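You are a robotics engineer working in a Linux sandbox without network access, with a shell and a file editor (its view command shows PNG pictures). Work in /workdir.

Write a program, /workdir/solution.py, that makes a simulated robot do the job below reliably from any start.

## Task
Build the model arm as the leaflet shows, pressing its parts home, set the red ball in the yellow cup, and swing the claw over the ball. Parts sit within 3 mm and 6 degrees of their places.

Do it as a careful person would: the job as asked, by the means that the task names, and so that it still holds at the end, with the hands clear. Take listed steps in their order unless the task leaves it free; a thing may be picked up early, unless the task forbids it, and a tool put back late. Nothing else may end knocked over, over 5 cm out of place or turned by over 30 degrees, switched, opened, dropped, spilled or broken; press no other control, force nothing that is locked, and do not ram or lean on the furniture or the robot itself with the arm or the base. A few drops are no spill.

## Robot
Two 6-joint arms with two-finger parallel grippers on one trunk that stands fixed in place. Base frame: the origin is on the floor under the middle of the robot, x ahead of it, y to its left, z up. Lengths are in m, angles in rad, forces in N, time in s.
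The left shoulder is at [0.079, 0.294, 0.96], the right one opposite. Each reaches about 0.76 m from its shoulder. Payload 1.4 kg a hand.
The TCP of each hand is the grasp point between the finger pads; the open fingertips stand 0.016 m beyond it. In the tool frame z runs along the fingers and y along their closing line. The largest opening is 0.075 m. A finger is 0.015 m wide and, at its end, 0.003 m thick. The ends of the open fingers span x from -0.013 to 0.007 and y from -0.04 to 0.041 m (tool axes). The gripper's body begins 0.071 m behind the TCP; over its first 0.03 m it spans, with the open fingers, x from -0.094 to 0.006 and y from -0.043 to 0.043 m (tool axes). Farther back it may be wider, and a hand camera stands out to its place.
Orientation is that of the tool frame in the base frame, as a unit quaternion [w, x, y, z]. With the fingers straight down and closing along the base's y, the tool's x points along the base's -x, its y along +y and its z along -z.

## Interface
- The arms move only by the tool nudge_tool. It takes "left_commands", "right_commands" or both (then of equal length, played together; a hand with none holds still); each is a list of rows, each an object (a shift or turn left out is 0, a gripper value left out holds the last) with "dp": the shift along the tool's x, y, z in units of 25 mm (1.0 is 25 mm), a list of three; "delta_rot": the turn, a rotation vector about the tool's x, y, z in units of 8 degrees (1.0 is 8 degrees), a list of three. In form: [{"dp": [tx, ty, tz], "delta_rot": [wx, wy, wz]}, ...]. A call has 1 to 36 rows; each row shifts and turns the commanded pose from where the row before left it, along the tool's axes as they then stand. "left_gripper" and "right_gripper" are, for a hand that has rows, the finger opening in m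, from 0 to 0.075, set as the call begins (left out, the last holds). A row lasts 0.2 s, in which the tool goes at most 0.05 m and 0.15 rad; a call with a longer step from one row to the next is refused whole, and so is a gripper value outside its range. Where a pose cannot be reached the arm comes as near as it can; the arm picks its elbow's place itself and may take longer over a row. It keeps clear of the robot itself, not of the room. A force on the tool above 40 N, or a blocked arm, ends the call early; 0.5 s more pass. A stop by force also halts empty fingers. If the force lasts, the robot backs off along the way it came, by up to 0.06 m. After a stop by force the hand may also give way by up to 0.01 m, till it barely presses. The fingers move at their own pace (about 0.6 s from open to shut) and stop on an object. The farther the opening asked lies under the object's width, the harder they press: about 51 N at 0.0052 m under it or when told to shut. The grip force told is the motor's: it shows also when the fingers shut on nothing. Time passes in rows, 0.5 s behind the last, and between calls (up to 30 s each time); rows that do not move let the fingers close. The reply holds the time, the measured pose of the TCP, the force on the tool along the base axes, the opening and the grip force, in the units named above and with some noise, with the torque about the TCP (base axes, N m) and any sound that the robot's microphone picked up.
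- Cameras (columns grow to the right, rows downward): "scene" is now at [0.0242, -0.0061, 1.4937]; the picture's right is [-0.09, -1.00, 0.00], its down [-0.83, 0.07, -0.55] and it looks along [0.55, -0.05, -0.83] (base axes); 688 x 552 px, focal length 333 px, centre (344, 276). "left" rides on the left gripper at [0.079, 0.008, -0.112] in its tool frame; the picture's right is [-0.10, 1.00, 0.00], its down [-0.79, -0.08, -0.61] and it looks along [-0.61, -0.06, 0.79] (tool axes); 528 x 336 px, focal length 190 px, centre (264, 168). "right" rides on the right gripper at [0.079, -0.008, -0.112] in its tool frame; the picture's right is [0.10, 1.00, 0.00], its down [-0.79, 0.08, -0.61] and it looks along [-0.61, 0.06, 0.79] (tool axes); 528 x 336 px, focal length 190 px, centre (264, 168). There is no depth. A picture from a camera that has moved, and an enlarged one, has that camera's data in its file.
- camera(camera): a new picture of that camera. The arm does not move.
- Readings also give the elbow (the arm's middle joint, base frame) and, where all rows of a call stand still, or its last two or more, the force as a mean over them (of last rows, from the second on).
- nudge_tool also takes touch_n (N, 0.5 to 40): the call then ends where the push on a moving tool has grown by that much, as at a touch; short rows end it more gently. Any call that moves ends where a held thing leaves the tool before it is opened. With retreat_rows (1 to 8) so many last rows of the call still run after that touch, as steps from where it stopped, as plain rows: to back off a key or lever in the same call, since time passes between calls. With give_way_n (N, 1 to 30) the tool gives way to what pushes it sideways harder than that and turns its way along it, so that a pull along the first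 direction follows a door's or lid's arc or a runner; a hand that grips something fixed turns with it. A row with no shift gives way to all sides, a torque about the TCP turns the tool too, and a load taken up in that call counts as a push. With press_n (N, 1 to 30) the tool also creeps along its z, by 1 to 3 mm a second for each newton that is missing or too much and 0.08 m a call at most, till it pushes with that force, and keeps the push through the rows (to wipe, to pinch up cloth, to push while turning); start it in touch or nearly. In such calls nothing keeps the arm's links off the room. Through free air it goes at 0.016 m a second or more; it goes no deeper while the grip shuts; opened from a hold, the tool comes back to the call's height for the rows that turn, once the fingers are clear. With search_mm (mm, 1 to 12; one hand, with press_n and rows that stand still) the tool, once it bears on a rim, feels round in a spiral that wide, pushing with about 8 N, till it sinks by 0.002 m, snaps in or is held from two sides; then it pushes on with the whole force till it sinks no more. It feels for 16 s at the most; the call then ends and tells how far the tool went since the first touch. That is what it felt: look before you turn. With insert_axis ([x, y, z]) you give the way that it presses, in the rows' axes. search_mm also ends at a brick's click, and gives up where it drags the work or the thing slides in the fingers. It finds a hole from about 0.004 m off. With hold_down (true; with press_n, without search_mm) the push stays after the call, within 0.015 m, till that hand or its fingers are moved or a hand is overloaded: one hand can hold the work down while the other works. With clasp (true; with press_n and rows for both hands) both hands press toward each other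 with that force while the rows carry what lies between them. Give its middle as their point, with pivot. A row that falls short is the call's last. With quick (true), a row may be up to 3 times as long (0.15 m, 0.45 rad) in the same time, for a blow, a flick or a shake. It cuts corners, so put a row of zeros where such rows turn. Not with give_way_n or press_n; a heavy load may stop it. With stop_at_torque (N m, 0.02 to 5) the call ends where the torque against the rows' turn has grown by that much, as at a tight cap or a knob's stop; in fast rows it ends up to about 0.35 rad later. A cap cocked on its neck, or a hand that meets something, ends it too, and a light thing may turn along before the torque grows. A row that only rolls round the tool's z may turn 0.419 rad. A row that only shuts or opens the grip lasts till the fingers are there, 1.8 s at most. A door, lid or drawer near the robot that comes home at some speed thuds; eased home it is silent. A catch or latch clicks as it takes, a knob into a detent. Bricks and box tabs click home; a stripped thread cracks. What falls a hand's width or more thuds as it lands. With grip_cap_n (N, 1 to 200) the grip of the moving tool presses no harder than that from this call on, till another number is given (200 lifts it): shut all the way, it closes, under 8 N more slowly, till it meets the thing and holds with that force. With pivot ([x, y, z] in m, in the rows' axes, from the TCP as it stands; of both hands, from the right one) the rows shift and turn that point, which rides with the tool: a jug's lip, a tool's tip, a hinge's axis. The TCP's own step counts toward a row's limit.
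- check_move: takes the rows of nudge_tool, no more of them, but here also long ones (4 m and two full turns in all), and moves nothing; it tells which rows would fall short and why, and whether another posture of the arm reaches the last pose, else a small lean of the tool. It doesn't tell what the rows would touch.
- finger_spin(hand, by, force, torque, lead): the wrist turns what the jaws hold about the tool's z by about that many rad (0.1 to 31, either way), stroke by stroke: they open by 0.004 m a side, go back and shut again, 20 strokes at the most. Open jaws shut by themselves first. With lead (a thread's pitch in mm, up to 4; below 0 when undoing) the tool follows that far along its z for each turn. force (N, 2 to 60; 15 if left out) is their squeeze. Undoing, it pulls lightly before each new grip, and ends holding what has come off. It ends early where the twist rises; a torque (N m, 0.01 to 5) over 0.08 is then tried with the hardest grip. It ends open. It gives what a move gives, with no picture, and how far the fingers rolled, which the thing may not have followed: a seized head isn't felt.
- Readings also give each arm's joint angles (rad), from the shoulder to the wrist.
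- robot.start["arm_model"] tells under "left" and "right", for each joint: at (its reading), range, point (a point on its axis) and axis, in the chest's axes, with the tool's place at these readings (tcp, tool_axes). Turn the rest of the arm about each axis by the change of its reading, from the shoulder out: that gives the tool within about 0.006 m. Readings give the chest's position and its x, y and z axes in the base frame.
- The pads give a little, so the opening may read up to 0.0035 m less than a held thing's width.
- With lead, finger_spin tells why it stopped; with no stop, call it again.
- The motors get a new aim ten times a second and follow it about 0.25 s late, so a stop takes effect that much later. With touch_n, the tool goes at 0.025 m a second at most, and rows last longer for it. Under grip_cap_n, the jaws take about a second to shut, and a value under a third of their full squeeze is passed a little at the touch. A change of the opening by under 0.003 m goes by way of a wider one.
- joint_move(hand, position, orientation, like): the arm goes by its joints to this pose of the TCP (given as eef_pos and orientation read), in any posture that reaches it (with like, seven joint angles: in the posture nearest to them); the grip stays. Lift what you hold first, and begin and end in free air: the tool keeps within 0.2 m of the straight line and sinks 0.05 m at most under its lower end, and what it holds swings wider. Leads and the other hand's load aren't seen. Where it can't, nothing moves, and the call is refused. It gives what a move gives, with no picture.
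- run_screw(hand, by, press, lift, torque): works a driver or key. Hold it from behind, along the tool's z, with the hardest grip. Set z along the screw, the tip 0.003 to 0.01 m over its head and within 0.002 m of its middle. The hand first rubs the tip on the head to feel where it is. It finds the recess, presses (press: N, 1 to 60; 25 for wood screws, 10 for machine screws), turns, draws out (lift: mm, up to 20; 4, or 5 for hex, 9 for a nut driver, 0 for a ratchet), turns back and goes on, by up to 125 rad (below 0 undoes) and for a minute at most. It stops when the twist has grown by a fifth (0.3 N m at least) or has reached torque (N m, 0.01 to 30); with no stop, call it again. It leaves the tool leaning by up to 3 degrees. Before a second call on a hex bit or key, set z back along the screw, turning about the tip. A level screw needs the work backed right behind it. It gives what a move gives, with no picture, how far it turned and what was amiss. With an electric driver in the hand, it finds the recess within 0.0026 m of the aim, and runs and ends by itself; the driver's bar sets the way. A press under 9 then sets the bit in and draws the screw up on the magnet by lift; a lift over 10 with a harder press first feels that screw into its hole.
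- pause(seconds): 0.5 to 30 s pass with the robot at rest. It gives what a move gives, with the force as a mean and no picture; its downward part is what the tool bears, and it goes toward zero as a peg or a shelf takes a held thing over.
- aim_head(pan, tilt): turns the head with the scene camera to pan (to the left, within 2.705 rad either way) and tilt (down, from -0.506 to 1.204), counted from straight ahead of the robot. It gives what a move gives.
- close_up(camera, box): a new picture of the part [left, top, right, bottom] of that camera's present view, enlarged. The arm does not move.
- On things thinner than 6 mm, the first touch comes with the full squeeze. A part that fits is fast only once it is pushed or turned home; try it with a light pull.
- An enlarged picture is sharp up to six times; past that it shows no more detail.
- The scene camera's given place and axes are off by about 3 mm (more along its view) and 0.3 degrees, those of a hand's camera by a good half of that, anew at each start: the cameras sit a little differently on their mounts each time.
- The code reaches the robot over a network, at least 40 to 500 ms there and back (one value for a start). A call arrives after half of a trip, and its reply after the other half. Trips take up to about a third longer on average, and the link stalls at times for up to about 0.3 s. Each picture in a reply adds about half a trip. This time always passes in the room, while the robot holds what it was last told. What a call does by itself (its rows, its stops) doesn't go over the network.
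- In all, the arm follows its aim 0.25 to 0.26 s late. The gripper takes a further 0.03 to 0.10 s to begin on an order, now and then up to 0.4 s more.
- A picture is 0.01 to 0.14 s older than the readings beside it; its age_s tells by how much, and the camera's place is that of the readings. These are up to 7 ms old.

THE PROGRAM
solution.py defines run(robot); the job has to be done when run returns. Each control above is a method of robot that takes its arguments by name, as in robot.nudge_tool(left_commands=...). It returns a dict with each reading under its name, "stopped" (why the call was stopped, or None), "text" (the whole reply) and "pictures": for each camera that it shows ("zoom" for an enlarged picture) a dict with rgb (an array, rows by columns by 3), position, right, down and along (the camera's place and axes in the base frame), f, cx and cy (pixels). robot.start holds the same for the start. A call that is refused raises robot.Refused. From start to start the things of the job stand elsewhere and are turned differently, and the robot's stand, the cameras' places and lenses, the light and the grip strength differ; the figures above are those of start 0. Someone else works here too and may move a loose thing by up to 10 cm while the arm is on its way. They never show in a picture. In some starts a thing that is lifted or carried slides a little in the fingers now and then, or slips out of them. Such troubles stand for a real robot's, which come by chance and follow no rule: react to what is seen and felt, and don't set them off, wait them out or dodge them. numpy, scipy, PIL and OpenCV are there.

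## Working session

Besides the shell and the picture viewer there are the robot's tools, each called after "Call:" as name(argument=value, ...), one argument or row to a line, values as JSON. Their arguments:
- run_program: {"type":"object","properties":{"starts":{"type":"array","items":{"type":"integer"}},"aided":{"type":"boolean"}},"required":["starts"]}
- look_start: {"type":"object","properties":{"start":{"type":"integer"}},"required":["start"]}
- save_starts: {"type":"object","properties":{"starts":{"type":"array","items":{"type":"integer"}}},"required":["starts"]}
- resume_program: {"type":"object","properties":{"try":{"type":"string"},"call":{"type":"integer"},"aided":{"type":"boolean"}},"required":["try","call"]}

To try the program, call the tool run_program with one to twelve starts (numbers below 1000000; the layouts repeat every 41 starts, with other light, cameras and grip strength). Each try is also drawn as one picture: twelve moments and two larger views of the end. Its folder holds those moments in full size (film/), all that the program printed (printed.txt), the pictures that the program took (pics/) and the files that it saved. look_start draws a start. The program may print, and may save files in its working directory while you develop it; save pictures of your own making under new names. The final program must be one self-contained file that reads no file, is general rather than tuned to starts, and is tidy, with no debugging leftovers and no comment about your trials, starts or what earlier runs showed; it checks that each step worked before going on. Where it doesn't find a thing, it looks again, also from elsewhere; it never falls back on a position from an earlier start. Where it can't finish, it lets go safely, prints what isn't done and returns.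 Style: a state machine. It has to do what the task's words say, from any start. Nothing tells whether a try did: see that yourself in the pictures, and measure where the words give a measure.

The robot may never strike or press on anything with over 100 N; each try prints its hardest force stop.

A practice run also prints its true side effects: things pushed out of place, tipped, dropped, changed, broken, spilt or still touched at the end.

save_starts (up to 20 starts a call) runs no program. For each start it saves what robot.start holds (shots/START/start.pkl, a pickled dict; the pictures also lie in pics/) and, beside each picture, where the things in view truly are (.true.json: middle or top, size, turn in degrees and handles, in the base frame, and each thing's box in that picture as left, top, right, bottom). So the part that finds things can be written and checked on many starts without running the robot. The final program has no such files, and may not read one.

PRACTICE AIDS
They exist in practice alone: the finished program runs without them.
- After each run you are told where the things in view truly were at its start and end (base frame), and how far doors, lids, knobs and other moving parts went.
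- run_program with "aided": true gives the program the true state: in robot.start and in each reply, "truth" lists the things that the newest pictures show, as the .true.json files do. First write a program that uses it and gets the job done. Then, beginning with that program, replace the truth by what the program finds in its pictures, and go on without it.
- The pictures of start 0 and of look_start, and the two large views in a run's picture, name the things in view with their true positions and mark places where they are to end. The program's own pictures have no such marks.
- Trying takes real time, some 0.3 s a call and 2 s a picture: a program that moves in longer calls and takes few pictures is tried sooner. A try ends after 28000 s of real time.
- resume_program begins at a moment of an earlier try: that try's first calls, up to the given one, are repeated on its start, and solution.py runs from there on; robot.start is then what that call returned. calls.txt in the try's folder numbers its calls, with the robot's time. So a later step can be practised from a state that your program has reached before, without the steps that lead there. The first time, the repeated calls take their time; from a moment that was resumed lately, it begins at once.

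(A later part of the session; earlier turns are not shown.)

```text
The right jaw is in place.
The ball is in place.
The model is built, and the claw stands 0.3 degrees off the cup.
calls 656, time 1300, cpu 353

start 48: the program ran to its end; ended at 1266 s after 650 calls; force stops 0; side effects: none; picture: runs/031_start48/film.png
truly, at the start (base frame, m): arm base middle [0.435, -0.3, 0.753], turned -90.0 degrees; counterweight middle [0.44, -0.029, 0.75], turned -31.0 degrees; claw jaw middle [0.414, 0.053, 0.756], turned -113.0 degrees; counterweight middle [0.319, -0.357, 0.745], turned 6.0 degrees; claw jaw middle [0.576, -0.348, 0.751], turned -6.0 degrees; red ball middle [0.581, -0.506, 0.766], turned -116.0 degrees; arm controller middle [0.466, 0.22, 0.761], turned -91.0 degrees; blue-hub motor middle [0.495, 0.132, 0.761], turned -91.0 degrees; ball cup middle [0.307, -0.02, 0.75], turned 12.0 degrees; orange-hub motor middle [0.429, 0.133, 0.766], turned -91.0 degrees; slanted strut middle [0.496, 0.037, 0.787], turned -91.0 degrees; boom middle [0.365, 0.144, 0.767], turned -91.0 degrees; green-hub motor middle [0.359, -0.021, 0.761], turned -91.0 degrees; turntable middle [0.435, -0.255, 0.766], turned to 0.0 degrees (shut 0.0, open 100.0); arm parts board middle [0.428, 0.071, 0.774], turned -91.0 degrees; arm leaflet middle [0.645, -0.032, 0.873], turned -90.0 degrees
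truly, at the end (base frame, m): arm base middle [0.435, -0.3, 0.753], turned -90.0 degrees; counterweight middle [0.435, -0.23, 0.908], turned -159.0 degrees; claw jaw middle [0.458, -0.415, 0.873], turned -91.0 degrees; counterweight middle [0.435, -0.23, 0.897], turned -56.0 degrees; claw jaw middle [0.407, -0.415, 0.873], turned 89.0 degrees; red ball middle [0.435, -0.415, 0.797], turned -114.0 degrees; arm controller middle [0.435, -0.181, 0.772], turned -90.0 degrees; blue-hub motor middle [0.385, -0.328, 0.772], turned -90.0 degrees; ball cup middle [0.435, -0.415, 0.766], turned -18.0 degrees; orange-hub motor middle [0.435, -0.255, 0.789], turned -90.0 degrees; slanted strut middle [0.435, -0.264, 0.843], turned -91.0 degrees; boom middle [0.434, -0.321, 0.897], turned -91.0 degrees; green-hub motor middle [0.434, -0.3, 0.907], turned -91.0 degrees; main keyboard first control key middle [0.337, -0.619, 0.757], slid to -0.0 (shut 0.0, open 0.004); main keyboard first system key middle [0.343, -0.642, 0.757], slid to -0.0 (shut 0.0, open 0.004); main keyboard first shift key middle [0.358, -0.623, 0.757], slid to -0.0 (shut 0.0, open 0.004)
truly, parts that move: turntable turns from 0 (shut) to 100 (open) degrees: 0 at the start, 0 to 55.9 on the way, 55.9 at the end; main keyboard first control key slides from 0 (shut) to 4 (open) mm: -0 at the start, -0 to -0 on the way, -0 at the end; main keyboard first shift key slides from 0 (shut) to 4 (open) mm: -0 at the start, -0 to -0 on the way, -0 at the end; main keyboard letter z key slides from 0 (shut) to 4 (open) mm: -0 at the start, -0 to -0 on the way, -0 at the end; main keyboard first system key slides from 0 (shut) to 4 (open) mm: -0 at the start, -0 to -0 on the way, -0 at the end; main keyboard escape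 key slides from 0 (shut) to 4 (open) mm: -0 at the start, -0 to -0 on the way, -0 at the end; main keyboard grave key slides from 0 (shut) to 4 (open) mm: -0 at the start, -0 to -0 on the way, -0 at the end; spare mouse second button slides from 0 (shut) to 1 (open) mm: -0 at the start, -0 to -0 on the way, -0 at the end
The cup is in place.
The blue motor is in place.
Trouble: the left arm was stopped: stopped in row 10 (left hand): the held thing left the tool; the commanded pose is now the measured one.
The controller is in place.
The orange motor is in place.
Trouble: the right fingers shut to 27 mm on the strut.
The strut is in place.
The boom is in place.
The lower counterweight is in place.
The upper counterweight is in place.
The green motor is in place.
The left jaw is in place.
The right jaw is in place.
The ball is in place.
The model is built, and the claw stands 0.8 degrees off the cup.
calls 650, time 1263, cpu 324

start 49: the program ran to its end; ended at 1051 s after 535 calls; force stops 0; side effects: none; picture: runs/031_start49/film.png
truly, at the start (base frame, m): arm base middle [0.465, -0.215, 0.753], turned -89.0 degrees; counterweight middle [0.367, 0.062, 0.745], turned 67.0 degrees; claw jaw middle [0.39, -0.027, 0.751], turned 94.0 degrees; counterweight middle [0.371, 0.244, 0.745], turned 132.0 degrees; claw jaw middle [0.657, -0.203, 0.751], turned 153.0 degrees; red ball middle [0.626, -0.36, 0.766], turned -113.0 degrees; arm controller middle [0.525, 0.33, 0.761], turned -90.0 degrees; blue-hub motor middle [0.556, 0.242, 0.761], turned -90.0 degrees; ball cup middle [0.546, 0.168, 0.755], turned 47.0 degrees; orange-hub motor middle [0.49, 0.242, 0.766], turned -90.0 degrees; slanted strut middle [0.491, 0.091, 0.787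], turned -5.0 degrees; boom middle [0.426, 0.252, 0.767], turned -90.0 degrees; green-hub motor middle [0.472, 0.037, 0.761], turned -172.0 degrees; turntable middle [0.464, -0.17, 0.766], turned to 0.0 degrees (shut 0.0, open 100.0); arm parts board middle [0.49, 0.18, 0.774], turned -90.0 degrees
truly, at the end (base frame, m): arm base middle [0.465, -0.215, 0.753], turned -89.0 degrees; counterweight middle [0.463, -0.145, 0.897], turned -3.0 degrees; claw jaw middle [0.44, -0.331, 0.873], turned 91.0 degrees; counterweight middle [0.464, -0.145, 0.908], turned 40.0 degrees; claw jaw middle [0.491, -0.33, 0.873], turned -89.0 degrees; red ball middle [0.467, -0.33, 0.797], turned -139.0 degrees; arm controller middle [0.462, -0.096, 0.772], turned -89.0 degrees; blue-hub motor middle [0.415, -0.244, 0.772], turned -89.0 degrees; ball cup middle [0.467, -0.33, 0.766], turned 37.0 degrees; orange-hub motor middle [0.464, -0.17, 0.789], turned -89.0 degrees; slanted strut middle [0.464, -0.179, 0.843], turned -89.0 degrees; boom middle [0.465, -0.236, 0.897], turned -89.0 degrees; green-hub motor middle [0.464, -0.215, 0.907], turned -89.0 degrees; main keyboard first system key middle [0.393, -0.542, 0.757], slid to -0.0 (shut 0.0, open 0.004); main keyboard first alt key middle [0.4, -0.565, 0.757], slid to -0.0 (shut 0.0, open 0.004); main keyboard first control key middle [0.387, -0.519, 0.757], slid to -0.0 (shut 0.0, open 0.004)
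truly, parts that move: turntable turns from 0 (shut) to 100 (open) degrees: 0 at the start, 0 to 55.8 on the way, 55.8 at the end; main keyboard first system key slides from 0 (shut) to 4 (open) mm: -0 at the start, -0 to -0 on the way, -0 at the end; main keyboard first control key slides from 0 (shut) to 4 (open) mm: -0 at the start, -0 to -0 on the way, -0 at the end; main keyboard letter z key slides from 0 (shut) to 4 (open) mm: -0 at the start, -0 to -0 on the way, -0 at the end; main keyboard first alt key slides from 0 (shut) to 4 (open) mm: -0 at the start, -0 to -0 on the way, -0 at the end; main keyboard escape key slides from 0 (shut) to 4 (open) mm: -0 at the start, -0 to -0 on the way, -0 at the end; main keyboard grave key slides from 0 (shut) to 4 (open) mm: -0 at the start, -0 to -0 on the way, -0 at the end; spare mouse second button slides from 0 (shut) to 1 (open) mm: -0 at the start, -0 to -0 on the way, -0 at the end
The cup is in place.
The blue motor is in place.
The controller is in place.
The orange motor is in place.
The strut is in place.
The boom is in place.
The lower counterweight is in place.
The upper counterweight is in place.
The green motor is in place.
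The left jaw is in place.
The right jaw is in place.
The ball is in place.
The model is built, and the claw stands 0.6 degrees off the cup.
calls 535, time 1047, cpu 226

start 52: the program ran to its end; ended at 1045 s after 550 calls; force stops 0; side effects: none; picture: runs/031_start52/film.png
truly, at the start (base frame, m): arm base middle [0.428, -0.194, 0.753], turned -87.0 degrees; counterweight middle [0.488, 0.074, 0.75], turned 176.0 degrees; claw jaw middle [0.575, -0.233, 0.751], turned -120.0 degrees; counterweight middle [0.374, 0.013, 0.75], turned -90.0 degrees; claw jaw middle [0.326, 0.078, 0.754], turned 0.0 degrees; red ball middle [0.395, -0.406, 0.766], turned -112.0 degrees; arm controller middle [0.475, 0.33, 0.761], turned -90.0 degrees; blue-hub motor middle [0.573, 0.349, 0.756], turned -143.0 degrees; ball cup middle [0.445, 0.155, 0.755], turned -90.0 degrees; orange-hub motor middle [0.44, 0.242, 0.766], turned -90.0 degrees; slanted strut middle [0.509, 0.008, 0.788], turned -119.0 degrees; boom middle [0.376, 0.252, 0.767], turned -90.0 degrees; green-hub motor middle [0.321, 0.174, 0.756], turned -91.0 degrees; turntable middle [0.425, -0.149, 0.766], turned to 0.0 degrees (shut 0.0, open 100.0); arm parts board middle [0.44, 0.18, 0.774], turned -90.0 degrees; arm leaflet middle [0.645, 0.068, 0.873], turned -90.0 degrees
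truly, at the end (base frame, m): arm base middle [0.427, -0.194, 0.753], turned -87.0 degrees; counterweight middle [0.424, -0.124, 0.908], turned 148.0 degrees; claw jaw middle [0.407, -0.31, 0.873], turned 93.0 degrees; counterweight middle [0.423, -0.125, 0.897], turned -178.0 degrees; claw jaw middle [0.459, -0.308, 0.873], turned -87.0 degrees; red ball middle [0.434, -0.309, 0.797], turned -125.0 degrees; arm controller middle [0.42, -0.075, 0.772], turned -87.0 degrees; blue-hub motor middle [0.379, -0.225, 0.772], turned -86.0 degrees; ball cup middle [0.434, -0.309, 0.766], turned -137.0 degrees; orange-hub motor middle [0.425, -0.149, 0.789], turned -87.0 degrees; slanted strut middle [0.425, -0.158, 0.843], turned -87.0 degrees; boom middle [0.428, -0.215, 0.897], turned -87.0 degrees; green-hub motor middle [0.427, -0.194, 0.907], turned -87.0 degrees; main keyboard first system key middle [0.343, -0.542, 0.757], slid to -0.0 (shut 0.0, open 0.004); main keyboard first alt key middle [0.35, -0.565, 0.757], slid to -0.0 (shut 0.0, open 0.004); main keyboard first control key middle [0.337, -0.519, 0.757], slid to -0.0 (shut 0.0, open 0.004)
truly, parts that move: turntable turns from 0 (shut) to 100 (open) degrees: 0 at the start, 0 to 57.6 on the way, 55.5 at the end; main keyboard first control key slides from 0 (shut) to 4 (open) mm: -0 at the start, -0 to -0 on the way, -0 at the end; main keyboard first shift key slides from 0 (shut) to 4 (open) mm: -0 at the start, -0 to -0 on the way, -0 at the end; main keyboard letter s key slides from 0 (shut) to 4 (open) mm: -0 at the start, -0 to -0 on the way, -0 at the end; main keyboard first alt key slides from 0 (shut) to 4 (open) mm: -0 at the start, -0 to -0 on the way, -0 at the end; main keyboard first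 system key slides from 0 (shut) to 4 (open) mm: -0 at the start, -0 to -0 on the way, -0 at the end; main keyboard escape key slides from 0 (shut) to 4 (open) mm: -0 at the start, -0 to -0 on the way, -0 at the end; main keyboard grave key slides from 0 (shut) to 4 (open) mm: -0 at the start, -0 to -0 on the way, -0 at the end
The cup is in place.
The blue motor is in place.
The controller is in place.
The orange motor is in place.
The strut is in place.
The boom is in place.
The lower counterweight is in place.
The upper counterweight is in place.
The green motor is in place.
The left jaw is in place.
Trouble: there is no free way for the right arm.
The right jaw is in place.
The ball is in place.
The model is built, and the claw stands 0.5 degrees off the cup.
calls 550, time 1043, cpu 283

start 53: the program ran to its end; ended at 1325 s after 683 calls; force stops 0; side effects: none; picture: runs/031_start53/film.png
truly, at the start (base frame, m): arm base middle [0.544, -0.209, 0.753], turned -88.0 degrees; counterweight middle [0.421, -0.021, 0.745], turned 165.0 degrees; claw jaw middle [0.695, -0.199, 0.751], turned 112.0 degrees; counterweight middle [0.419, -0.19, 0.745], turned 64.0 degrees; claw jaw middle [0.522, 0.042, 0.756], turned -147.0 degrees; red ball middle [0.551, -0.414, 0.766], turned -99.0 degrees; arm controller middle [0.575, 0.33, 0.761], turned -90.0 degrees; blue-hub motor middle [0.6, 0.272, 0.761], turned 6.0 degrees; ball cup middle [0.552, 0.159, 0.755], turned -40.0 degrees; orange-hub motor middle [0.54, 0.242, 0.766], turned -90.0 degrees; slanted strut middle [0.608, 0.147, 0.787], turned -90.0 degrees; boom middle [0.476, 0.252, 0.767], turned -90.0 degrees; green-hub motor middle [0.472, 0.087, 0.761], turned -90.0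 degrees; turntable middle [0.543, -0.164, 0.766], turned to 0.0 degrees (shut 0.0, open 100.0); main keyboard first control key middle [0.437, -0.519, 0.757], slid to -0.0 (shut 0.0, open 0.004); main keyboard grave key middle [0.509, -0.496, 0.757], slid to -0.0 (shut 0.0, open 0.004)
truly, at the end (base frame, m): arm base middle [0.544, -0.209, 0.753], turned -88.0 degrees; counterweight middle [0.542, -0.139, 0.908], turned 96.0 degrees; claw jaw middle [0.52, -0.324, 0.873], turned 91.0 degrees; counterweight middle [0.542, -0.139, 0.897], turned 14.0 degrees; claw jaw middle [0.571, -0.323, 0.873], turned -89.0 degrees; red ball middle [0.547, -0.324, 0.797], turned -74.0 degrees; arm controller middle [0.54, -0.09, 0.772], turned -88.0 degrees; blue-hub motor middle [0.495, -0.238, 0.772], turned -89.0 degrees; ball cup middle [0.547, -0.324, 0.766], turned 72.0 degrees; orange-hub motor middle [0.543, -0.164, 0.789], turned -89.0 degrees; slanted strut middle [0.543, -0.173, 0.843], turned -89.0 degrees; boom middle [0.544, -0.23, 0.897], turned -89.0 degrees; green-hub motor middle [0.543, -0.209, 0.907], turned -89.0 degrees; main keyboard first control key middle [0.437, -0.519, 0.757], slid to -0.0 (shut 0.0, open 0.004); main keyboard first system key middle [0.443, -0.542, 0.757], slid to -0.0 (shut 0.0, open 0.004); main keyboard first alt key middle [0.45, -0.565, 0.757], slid to -0.0 (shut 0.0, open 0.004)
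truly, parts that move: turntable turns from 0 (shut) to 100 (open) degrees: 0 at the start, 0 to 55.5 on the way, 55.5 at the end; main keyboard first control key slides from 0 (shut) to 4 (open) mm: -0 at the start, -0 to -0 on the way, -0 at the end; main keyboard grave key slides from 0 (shut) to 4 (open) mm: -0 at the start, -0 to -0 on the way, -0 at the end; main keyboard first system key slides from 0 (shut) to 4 (open) mm: -0 at the start, -0 to -0 on the way, -0 at the end; main keyboard first alt key slides from 0 (shut) to 4 (open) mm: -0 at the start, -0 to -0 on the way, -0 at the end; main keyboard escape key slides from 0 (shut) to 4 (open) mm: -0 at the start, -0 to -0 on the way, -0 at the end; spare mouse second button slides from 0 (shut) to 1 (open) mm: -0 at the start, -0 to -0 on the way, -0 at the end; spare mouse wheel turns from 0 (shut) to 360 (open) degrees: -0 at the start, -0 to -0 on the way, -0 at the end
The cup is in place.
The blue motor is in place.
The controller is in place.
The orange motor is in place.
The strut is in place.
The boom is in place.
The lower counterweight is in place.
The upper counterweight is in place.
The green motor is in place.
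The left jaw is in place.
The right jaw is in place.
The ball is in place.
The model is built, and the claw stands 0.7 degrees off the cup.
calls 683, time 1323, cpu 341

start 55: the program ran to its end; ended at 395 s after 230 calls; force stops 0; side effects: none; picture: runs/031_start55/film.png
truly, at the start (base frame, m): arm base middle [0.407, -0.272, 0.753], turned -90.0 degrees; counterweight middle [0.398, -0.035, 0.75], turned -8.0 degrees; claw jaw middle [0.505, -0.074, 0.754], turned 90.0 degrees; counterweight middle [0.313, -0.067, 0.745], turned -137.0 degrees; claw jaw middle [0.597, -0.292, 0.751], turned -46.0 degrees; red ball middle [0.579, -0.421, 0.766], turned -53.0 degrees; arm controller middle [0.493, 0.264, 0.761], turned -83.0 degrees; blue-hub motor middle [0.506, 0.192, 0.761], turned -90.0 degrees; ball cup middle [0.445, 0.105, 0.755], turned -90.0 degrees; orange-hub motor middle [0.44, 0.192, 0.766], turned -90.0 degrees; slanted strut middle [0.508, 0.097, 0.787], turned -90.0 degrees; boom middle [0.376, 0.202, 0.767], turned -90.0 degrees; green-hub motor middle [0.409, 0.034, 0.761], turned 168.0 degrees; turntable middle [0.407, -0.227, 0.766], turned to 0.0 degrees (shut 0.0, open 100.0); arm parts board middle [0.44, 0.13, 0.774], turned -90.0 degrees; arm leaflet middle [0.645, 0.018, 0.873], turned -90.0 degrees
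truly, at the end (base frame, m): arm base middle [0.407, -0.272, 0.753], turned -90.0 degrees; counterweight middle [0.398, -0.035, 0.75], turned -8.0 degrees; claw jaw middle [0.505, -0.074, 0.754], turned 90.0 degrees; counterweight middle [0.313, -0.067, 0.745], turned -137.0 degrees; claw jaw middle [0.597, -0.292, 0.751], turned -46.0 degrees; red ball middle [0.579, -0.421, 0.766], turned -53.0 degrees; arm controller middle [0.493, 0.264, 0.761], turned -83.0 degrees; blue-hub motor middle [0.396, -0.3, 0.77], turned -90.0 degrees; ball cup middle [0.407, -0.387, 0.766], turned -120.0 degrees; orange-hub motor middle [0.44, 0.192, 0.766], turned -90.0 degrees; slanted strut middle [0.508, 0.097, 0.787], turned -90.0 degrees; boom middle [0.376, 0.202, 0.767], turned -90.0 degrees; green-hub motor middle [0.409, 0.034, 0.761], turned 168.0 degrees; main keyboard first control key middle [0.337, -0.569, 0.757], slid to -0.0 (shut 0.0, open 0.004); main keyboard first system key middle [0.343, -0.592, 0.757], slid to -0.0 (shut 0.0, open 0.004); main keyboard first alt key middle [0.35, -0.615, 0.757], slid to -0.0 (shut 0.0, open 0.004)
truly, parts that move: turntable turns from 0 (shut) to 100 (open) degrees: 0 at the start, 0 to 0 on the way, -0 at the end; main keyboard first control key slides from 0 (shut) to 4 (open) mm: -0 at the start, -0 to -0 on the way, -0 at the end; main keyboard first shift key slides from 0 (shut) to 4 (open) mm: -0 at the start, -0 to -0 on the way, -0 at the end; main keyboard caps lock key slides from 0 (shut) to 4 (open) mm: -0 at the start, -0 to -0 on the way, -0 at the end; main keyboard first system key slides from 0 (shut) to 4 (open) mm: -0 at the start, -0 to -0 on the way, -0 at the end; main keyboard first alt key slides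 from 0 (shut) to 4 (open) mm: -0 at the start, -0 to -0 on the way, -0 at the end; main keyboard escape key slides from 0 (shut) to 4 (open) mm: -0 at the start, -0 to -0 on the way, -0 at the end; main keyboard grave key slides from 0 (shut) to 4 (open) mm: -0 at the start, -0 to -0 on the way, -0 at the end
The cup is in place.
Trouble: the right arm was stopped: stopped in row 2 (right hand): the held thing left the tool; the commanded pose is now the measured one.
Trouble: there is no way to bring the blue motor to its place.
Trouble: there is no way to bring the blue motor to its place.
Trouble: there is no way to bring the blue motor to its place.
Trouble: there is no way to bring the blue motor to its place.
Trouble: there is no way to bring the blue motor to its place.
Trouble: there is no way to bring the blue motor to its place.
Trouble: there is no way to bring the blue motor to its place.
Trouble: there is no way to bring the blue motor to its place.
Not done: blue motor, controller, orange motor, strut, boom, lower counterweight, upper counterweight, green motor, left jaw, right jaw, ball, swinging the claw.
calls 230, time 394, cpu 135

start 56: the program ran to its end; ended at 1140 s after 572 calls; force stops 0; side effects: none; picture: runs/031_start56/film.png
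truly, at the start (base frame, m): arm base middle [0.433, -0.21, 0.753], turned -89.0 degrees; counterweight middle [0.318, -0.085, 0.745], turned 171.0 degrees; claw jaw middle [0.616, -0.258, 0.751], turned 17.0 degrees; counterweight middle [0.452, 0.086, 0.75], turned 93.0 degrees; claw jaw middle [0.475, -0.015, 0.757], turned -28.0 degrees; red ball middle [0.462, -0.416, 0.766], turned -86.0 degrees; arm controller middle [0.475, 0.33, 0.761], turned -90.0 degrees; blue-hub motor middle [0.506, 0.242, 0.761], turned -90.0 degrees; ball cup middle [0.386, 0.092, 0.755], turned 71.0 degrees; orange-hub motor middle [0.44, 0.242, 0.766], turned -90.0 degrees; slanted strut middle [0.506, 0.132, 0.787], turned 102.0 degrees; boom middle [0.376, 0.252, 0.767], turned -90.0 degrees; green-hub motor middle [0.319, 0.088, 0.756], turned 100.0 degrees; arm parts board middle [0.44, 0.18, 0.774], turned -90.0 degrees; turntable middle [0.433, -0.165, 0.766], turned to 0.0 degrees (shut 0.0, open 100.0); arm leaflet middle [0.645, 0.068, 0.873], turned -90.0 degrees
truly, at the end (base frame, m): arm base middle [0.433, -0.21, 0.753], turned -89.0 degrees; counterweight middle [0.432, -0.141, 0.897], turned 119.0 degrees; claw jaw middle [0.408, -0.326, 0.873], turned 90.0 degrees; counterweight middle [0.433, -0.141, 0.908], turned -3.0 degrees; claw jaw middle [0.46, -0.325, 0.873], turned -90.0 degrees; red ball middle [0.435, -0.325, 0.797], turned -102.0 degrees; arm controller middle [0.432, -0.091, 0.772], turned -89.0 degrees; blue-hub motor middle [0.384, -0.239, 0.772], turned -89.0 degrees; ball cup middle [0.435, -0.325, 0.766], turned 122.0 degrees; orange-hub motor middle [0.433, -0.165, 0.789], turned -89.0 degrees; slanted strut middle [0.433, -0.174,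 0.843], turned -89.0 degrees; boom middle [0.433, -0.231, 0.897], turned -90.0 degrees; green-hub motor middle [0.433, -0.21, 0.907], turned -90.0 degrees; main keyboard first alt key middle [0.35, -0.565, 0.757], slid to -0.0 (shut 0.0, open 0.004); main keyboard first system key middle [0.343, -0.542, 0.757], slid to -0.0 (shut 0.0, open 0.004); main keyboard first control key middle [0.337, -0.519, 0.757], slid to -0.0 (shut 0.0, open 0.004)
truly, parts that move: turntable turns from 0 (shut) to 100 (open) degrees: 0 at the start, 0 to 55.9 on the way, 54.6 at the end; main keyboard first control key slides from 0 (shut) to 4 (open) mm: -0 at the start, -0 to -0 on the way, -0 at the end; main keyboard first shift key slides from 0 (shut) to 4 (open) mm: -0 at the start, -0 to -0 on the way, -0 at the end; main keyboard letter a key slides from 0 (shut) to 4 (open) mm: -0 at the start, -0 to -0 on the way, -0 at the end; main keyboard letter s key slides from 0 (shut) to 4 (open) mm: -0 at the start, -0 to -0 on the way, -0 at the end; main keyboard first alt key slides from 0 (shut) to 4 (open) mm: -0 at the start, -0 to -0 on the way, -0 at the end; main keyboard first system key slides from 0 (shut) to 4 (open) mm: -0 at the start, -0 to -0 on the way, -0 at the end; main keyboard escape key slides from 0 (shut) to 4 (open) mm: -0 at the start, -0 to -0 on the way, -0 at the end
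The cup is in place.
The blue motor is in place.
The controller is in place.
The orange motor is in place.
The strut is in place.
The boom is in place.
The lower counterweight is in place.
Trouble: the weight does not show as it was seen.
The upper counterweight is in place.
The green motor is in place.
The left jaw is in place.
The right jaw is in place.
The ball is in place.
The model is built, and the claw stands 0.5 degrees off the cup.
calls 572, time 1136, cpu 267

start 57: the program ran to its end; ended at 1080 s after 581 calls; force stops 0; side effects: none; picture: runs/031_start57/film.png
truly, at the start (base frame, m): arm base middle [0.463, -0.297, 0.753], turned -86.0 degrees; counterweight middle [0.49, -0.011, 0.75], turned -90.0 degrees; claw jaw middle [0.571, -0.078, 0.756], turned 180.0 degrees; counterweight middle [0.5, 0.175, 0.75], turned -165.0 degrees; claw jaw middle [0.56, 0.142, 0.757], turned 68.0 degrees; red ball middle [0.525, -0.512, 0.766], turned -90.0 degrees; arm controller middle [0.525, 0.23, 0.761], turned -90.0 degrees; blue-hub motor middle [0.498, 0.066, 0.761], turned -68.0 degrees; ball cup middle [0.624, 0.246, 0.75], turned 83.0 degrees; orange-hub motor middle [0.369, -0.006, 0.761], turned 90.0 degrees; slanted strut middle [0.558, 0.047, 0.787], turned -90.0 degrees; boom middle [0.426, 0.152, 0.767], turned -90.0 degrees; green-hub motor middle [0.422, -0.013, 0.761], turned -90.0 degrees; turntable middle [0.46, -0.252, 0.766], turned to 0.0 degrees (shut 0.0, open 100.0); arm parts board middle [0.49, 0.08, 0.774], turned -90.0 degrees
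truly, at the end (base frame, m): arm base middle [0.463, -0.297, 0.753], turned -86.0 degrees; counterweight middle [0.459, -0.228, 0.897], turned -157.0 degrees; claw jaw middle [0.444, -0.414, 0.873], turned 93.0 degrees; counterweight middle [0.459, -0.228, 0.908], turned 136.0 degrees; claw jaw middle [0.495, -0.411, 0.873], turned -87.0 degrees; red ball middle [0.47, -0.412, 0.797], turned -98.0 degrees; arm controller middle [0.455, -0.179, 0.772], turned -86.0 degrees; blue-hub motor middle [0.415, -0.328, 0.772], turned -86.0 degrees; ball cup middle [0.47, -0.412, 0.766], turned -79.0 degrees; orange-hub motor middle [0.46, -0.252, 0.789], turned -86.0 degrees; slanted strut middle [0.46, -0.261, 0.843], turned -87.0 degrees; boom middle [0.464, -0.318, 0.897], turned -87.0 degrees; green-hub motor middle [0.463, -0.298, 0.907], turned -87.0 degrees; main keyboard first control key middle [0.387, -0.619, 0.757], slid to -0.0 (shut 0.0, open 0.004); main keyboard first system key middle [0.393, -0.642, 0.757], slid to -0.0 (shut 0.0, open 0.004); main keyboard first shift key middle [0.408, -0.623, 0.757], slid to -0.0 (shut 0.0, open 0.004)
truly, parts that move: turntable turns from 0 (shut) to 100 (open) degrees: 0 at the start, 0 to 55.1 on the way, 55.1 at the end; main keyboard first control key slides from 0 (shut) to 4 (open) mm: -0 at the start, -0 to -0 on the way, -0 at the end; main keyboard first system key slides from 0 (shut) to 4 (open) mm: -0 at the start, -0 to -0 on the way, -0 at the end; main keyboard first shift key slides from 0 (shut) to 4 (open) mm: -0 at the start, -0 to -0 on the way, -0 at the end; main keyboard escape key slides from 0 (shut) to 4 (open) mm: -0 at the start, -0 to -0 on the way, -0 at the end; main keyboard grave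 key slides from 0 (shut) to 4 (open) mm: -0 at the start, -0 to -0 on the way, -0 at the end; spare mouse second button slides from 0 (shut) to 1 (open) mm: -0 at the start, -0 to -0 on the way, -0 at the end; spare mouse wheel turns from 0 (shut) to 360 (open) degrees: -0 at the start, -0 to -0 on the way, -0 at the end
The cup is in place.
The blue motor is in place.
The controller is in place.
The orange motor is in place.
The strut is in place.
The boom is in place.
The lower counterweight is in place.
The upper counterweight is in place.
The green motor is in place.
The left jaw is in place.
The right jaw is in place.
The ball is in place.
The model is built, and the claw stands 0.4 degrees off the cup.
calls 581, time 1078, cpu 238

start 59: the program ran to its end; ended at 1199 s after 605 calls; force stops 0; side effects: none; picture: runs/031_start59/film.png
truly, at the start (base frame, m): arm base middle [0.535, -0.24, 0.753], turned -88.0 degrees; counterweight middle [0.695, -0.299, 0.745], turned 113.0 degrees; claw jaw middle [0.489, -0.014, 0.756], turned -78.0 degrees; counterweight middle [0.408, 0.05, 0.745], turned -36.0 degrees; claw jaw middle [0.55, -0.022, 0.779], turned 90.0 degrees; red ball middle [0.538, -0.458, 0.766], turned -78.0 degrees; arm controller middle [0.575, 0.28, 0.761], turned -90.0 degrees; blue-hub motor middle [0.591, 0.21, 0.761], turned 80.0 degrees; ball cup middle [0.545, 0.105, 0.755], turned -90.0 degrees; orange-hub motor middle [0.526, 0.187, 0.766], turned -90.0 degrees; slanted strut middle [0.604, 0.094, 0.787], turned 99.0 degrees; boom middle [0.476, 0.202, 0.767], turned -90.0 degrees; green-hub motor middle [0.412, 0.146, 0.756], turned 86.0 degrees; turntable middle [0.533, -0.195, 0.766], turned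 to 0.0 degrees (shut 0.0, open 100.0); arm parts board middle [0.54, 0.13, 0.774], turned -90.0 degrees
truly, at the end (base frame, m): arm base middle [0.534, -0.24, 0.753], turned -88.0 degrees; counterweight middle [0.532, -0.17, 0.908], turned 98.0 degrees; claw jaw middle [0.565, -0.354, 0.873], turned -88.0 degrees; counterweight middle [0.532, -0.17, 0.897], turned -123.0 degrees; claw jaw middle [0.513, -0.356, 0.873], turned 92.0 degrees; red ball middle [0.539, -0.355, 0.797], turned -54.0 degrees; arm controller middle [0.53, -0.121, 0.772], turned -88.0 degrees; blue-hub motor middle [0.485, -0.27, 0.772], turned -88.0 degrees; ball cup middle [0.539, -0.355, 0.766], turned -135.0 degrees; orange-hub motor middle [0.533, -0.195, 0.789], turned -88.0 degrees; slanted strut middle [0.533, -0.204, 0.843], turned -88.0 degrees; boom middle [0.535, -0.261, 0.897], turned -88.0 degrees; green-hub motor middle [0.535, -0.241, 0.907], turned -88.0 degrees; main keyboard first control key middle [0.437, -0.569, 0.757], slid to -0.0 (shut 0.0, open 0.004); main keyboard first system key middle [0.443, -0.592, 0.757], slid to -0.0 (shut 0.0, open 0.004); main keyboard first alt key middle [0.45, -0.615, 0.757], slid to -0.0 (shut 0.0, open 0.004)
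truly, parts that move: turntable turns from 0 (shut) to 100 (open) degrees: 0 at the start, 0 to 56.3 on the way, 54.6 at the end; main keyboard first control key slides from 0 (shut) to 4 (open) mm: -0 at the start, -0 to -0 on the way, -0 at the end; main keyboard first system key slides from 0 (shut) to 4 (open) mm: -0 at the start, -0 to -0 on the way, -0 at the end; main keyboard first alt key slides from 0 (shut) to 4 (open) mm: -0 at the start, -0 to -0 on the way, -0 at the end; main keyboard escape key slides from 0 (shut) to 4 (open) mm: -0 at the start, -0 to -0 on the way, -0 at the end; main keyboard grave key slides from 0 (shut) to 4 (open) mm: -0 at the start, -0 to -0 on the way, -0 at the end; spare mouse second button slides from 0 (shut) to 1 (open) mm: -0 at the start, -0 to -0 on the way, -0 at the end; spare mouse wheel turns from 0 (shut) to 360 (open) degrees: -0 at the start, -0 to -0 on the way, -0 at the end
The cup is in place.
The blue motor is in place.
The controller is in place.
Trouble: the left arm was stopped: stopped in row 11 (left hand): the held thing left the tool; the commanded pose is now the measured one.
Trouble: the orange does not show as it was seen.
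The orange motor is in place.
The strut is in place.
The boom is in place.
The lower counterweight is in place.
The upper counterweight is in place.
The green motor is in place.
The left jaw is in place.
The right jaw is in place.
The ball is in place.
The model is built, and the claw stands 0.2 degrees off the cup.
calls 605, time 1194, cpu 232

start 60: the program ran to its end; ended at 1801 s after 1129 calls; force stops 0; side effects: none; picture: runs/031_start60/film.png
truly, at the start (base frame, m): arm base middle [0.545, -0.217, 0.753], turned -89.0 degrees; counterweight middle [0.58, 0.084, 0.75], turned 90.0 degrees; claw jaw middle [0.602, 0.028, 0.779], turned -90.0 degrees; counterweight middle [0.417, 0.048, 0.745], turned 0.0 degrees; claw jaw middle [0.55, 0.028, 0.779], turned 90.0 degrees; red ball middle [0.57, -0.418, 0.766], turned -90.0 degrees; arm controller middle [0.575, 0.33, 0.761], turned -90.0 degrees; blue-hub motor middle [0.606, 0.242, 0.761], turned -90.0 degrees; ball cup middle [0.557, 0.157, 0.755], turned -164.0 degrees; orange-hub motor middle [0.54, 0.242, 0.766], turned -90.0 degrees; slanted strut middle [0.608, 0.147, 0.787], turned -90.0 degrees; boom middle [0.467, 0.257, 0.767], turned -89.0 degrees; green-hub motor middle [0.479, 0.049, 0.761], turned -24.0 degrees; turntable middle [0.544, -0.172, 0.766], turned to 0.0 degrees (shut 0.0, open 100.0); arm parts board middle [0.54, 0.18, 0.774], turned -90.0 degrees
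truly, at the end (base frame, m): arm base middle [0.544, -0.217, 0.753], turned -89.0 degrees; counterweight middle [0.544, -0.148, 0.908], turned 26.0 degrees; claw jaw middle [0.569, -0.332, 0.873], turned -90.0 degrees; counterweight middle [0.543, -0.147, 0.897], turned -51.0 degrees; claw jaw middle [0.518, -0.332, 0.873], turned 90.0 degrees; red ball middle [0.545, -0.332, 0.797], turned -81.0 degrees; arm controller middle [0.543, -0.098, 0.772], turned -89.0 degrees; blue-hub motor middle [0.494, -0.246, 0.772], turned -90.0 degrees; ball cup middle [0.545, -0.332, 0.766], turned 166.0 degrees; orange-hub motor middle [0.544, -0.172, 0.789], turned -90.0 degrees; slanted strut middle [0.544, -0.181, 0.843], turned -90.0 degrees; boom middle [0.544, -0.238, 0.897], turned -90.0 degrees; green-hub motor middle [0.544, -0.217, 0.907], turned -90.0 degrees; main keyboard first control key middle [0.437, -0.519, 0.757], slid to -0.0 (shut 0.0, open 0.004); main keyboard first system key middle [0.443, -0.542, 0.757], slid to -0.0 (shut 0.0, open 0.004); main keyboard first alt key middle [0.45, -0.565, 0.757], slid to -0.0 (shut 0.0, open 0.004)
truly, parts that move: turntable turns from 0 (shut) to 100 (open) degrees: 0 at the start, 0 to 56 on the way, 56 at the end; main keyboard first control key slides from 0 (shut) to 4 (open) mm: -0 at the start, -0 to -0 on the way, -0 at the end; main keyboard first shift key slides from 0 (shut) to 4 (open) mm: -0 at the start, -0 to -0 on the way, -0 at the end; main keyboard caps lock key slides from 0 (shut) to 4 (open) mm: -0 at the start, -0 to -0 on the way, -0 at the end; main keyboard first system key slides from 0 (shut) to 4 (open) mm: -0 at the start, -0 to -0 on the way, -0 at the end; main keyboard first alt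 key slides from 0 (shut) to 4 (open) mm: -0 at the start, -0 to -0 on the way, -0 at the end; main keyboard escape key slides from 0 (shut) to 4 (open) mm: -0 at the start, -0 to -0 on the way, -0 at the end; main keyboard grave key slides from 0 (shut) to 4 (open) mm: -0 at the start, -0 to -0 on the way, -0 at the end
The cup is in place.
The blue motor is in place.
The controller is in place.
The orange motor is in place.
The strut is in place.
The boom is in place.
The lower counterweight is in place.
Trouble: the upper counterweight does not go home.
Trouble: the upper counterweight does not go home.
Trouble: the upper counterweight does not go home.
Trouble: the weight does not show as it was seen.
The upper counterweight is in place.
The green motor is in place.
The left jaw is in place.
The right jaw is in place.
The ball is in place.
The model is built, and the claw stands 0.6 degrees off the cup.
calls 1129, time 1798, cpu 256
```

```bash
cd /workdir; cat dev/story.sh; sh dev/story.sh 031_start55 | tail -40 | cut -c1-220
```

```text
#!/bin/sh
# story.sh run [from-pattern]: states only, without repeats
grep -E '^(==|!!|>>|  world|Traceback|[A-Za-z]*Error)' runs/$1/log.txt | sed -n "/${2:-==}/,\$p" | grep -v -E 'INSPECT|^>> Trouble|RECOVER|SURVEY|BEGIN' | sed -e 's/ call / #/; s/Trouble: //; s/ is in place./ OK/; s/^>> The/   ok/' | awk '/^(!!|  world)/{k=substr($0,1,48); if(k==p1||k==p2){n++;next}; p2=p1;p1=k; print; next} {if(n)print "   (x" n " repeats)"; n=0; p1="";p2=""; print}' | cut -c1-${W:-170}
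== 53 #27 MOUNT cup R(408,-389,17)t30/g58 c0.2 route 0.2
   ok cup OK
== 74 #42 PICK blue L(505,191,5)t0/g45 c0.2 route 4.7
== 101 #56 STAGE blue L(432,100,5)t0/g37 c0.6 route 5.5
== 125 #67 PICK blue R(432,99,5)t20/g37 c0.9 route 1.4
== 156 #82 MOUNT blue R(358,-301,16)t20/g45 c0.2 route 0.2
!! the right arm was stopped: stopped in row 2 (right hand): the held thing left the tool; the commanded pose is now the measured one
  world leaf(624,17,131) boar(439,129,33) ball(582,-423,26) cont(492,263,20) boom(375,201,26) stru(507,97,47) oran(439,191,25) gree(409,33,20) weig(398,-36,10) weig(313,-
!! there is no way to bring the blue motor to its place
   (x1 repeats)
== 176 #106 EXAMINE  
  world leaf(624,17,131) boar(439,129,33) ball(582,-423,26) cont(492,263,20) boom(375,201,26) stru(507,97,47) oran(439,191,25) gree(409,33,20) weig(398,-36,10) weig(313,-
!! there is no way to bring the blue motor to its place
  world leaf(624,17,131) boar(440,129,32) ball(582,-423,26) cont(492,263,20) boom(375,201,26) stru(507,97,47) oran(439,191,25) gree(409,33,20) weig(398,-36,10) weig(313,-
== 222 #125 EXAMINE  
  world leaf(624,17,131) boar(440,129,32) ball(582,-423,26) cont(492,263,20) boom(375,201,26) stru(507,97,47) oran(439,191,25) gree(409,33,20) weig(398,-36,10) weig(313,-
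!! there is no way to bring the blue motor to its place
   (x1 repeats)
== 248 #144 EXAMINE  
  world leaf(624,17,131) boar(440,129,32) ball(582,-423,26) cont(492,263,20) boom(375,201,25) stru(507,97,47) oran(439,191,25) gree(409,33,20) weig(398,-36,10) weig(313,-
!! there is no way to bring the blue motor to its place
   (x1 repeats)
== 274 #163 EXAMINE  
  world leaf(624,17,131) boar(440,129,32) ball(582,-423,26) cont(492,263,19) boom(375,201,25) stru(507,97,47) oran(439,191,25) gree(409,33,20) weig(398,-36,10) weig(313,-
!! there is no way to bring the blue motor to its place
   (x1 repeats)
== 305 #182 EXAMINE  
  world leaf(624,17,131) boar(440,129,32) ball(582,-423,26) cont(492,263,19) boom(375,201,25) stru(507,97,47) oran(439,191,25) gree(409,33,20) weig(398,-36,10) weig(313,-
!! there is no way to bring the blue motor to its place
   (x1 repeats)
== 333 #201 EXAMINE  
  world leaf(624,17,131) boar(440,129,32) ball(582,-423,26) cont(492,263,19) boom(375,201,25) stru(507,97,47) oran(439,191,25) gree(409,33,20) weig(398,-36,10) weig(313,-
!! there is no way to bring the blue motor to its place
   (x1 repeats)
== 361 #220 EXAMINE  
  world leaf(624,17,131) boar(440,129,32) ball(582,-423,26) cont(492,263,19) boom(375,201,25) stru(507,97,47) oran(439,191,25) gree(409,33,20) weig(398,-36,10) weig(313,-
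!! there is no way to bring the blue motor to its place
== 373 #226 GIVE_UP  
>> Not done: blue motor, controller, orange motor, strut, boom, lower counterweight, upper counterweight, green motor, left jaw, right jaw, ball, swinging the claw.
>> calls 230, time 394, cpu 135
```

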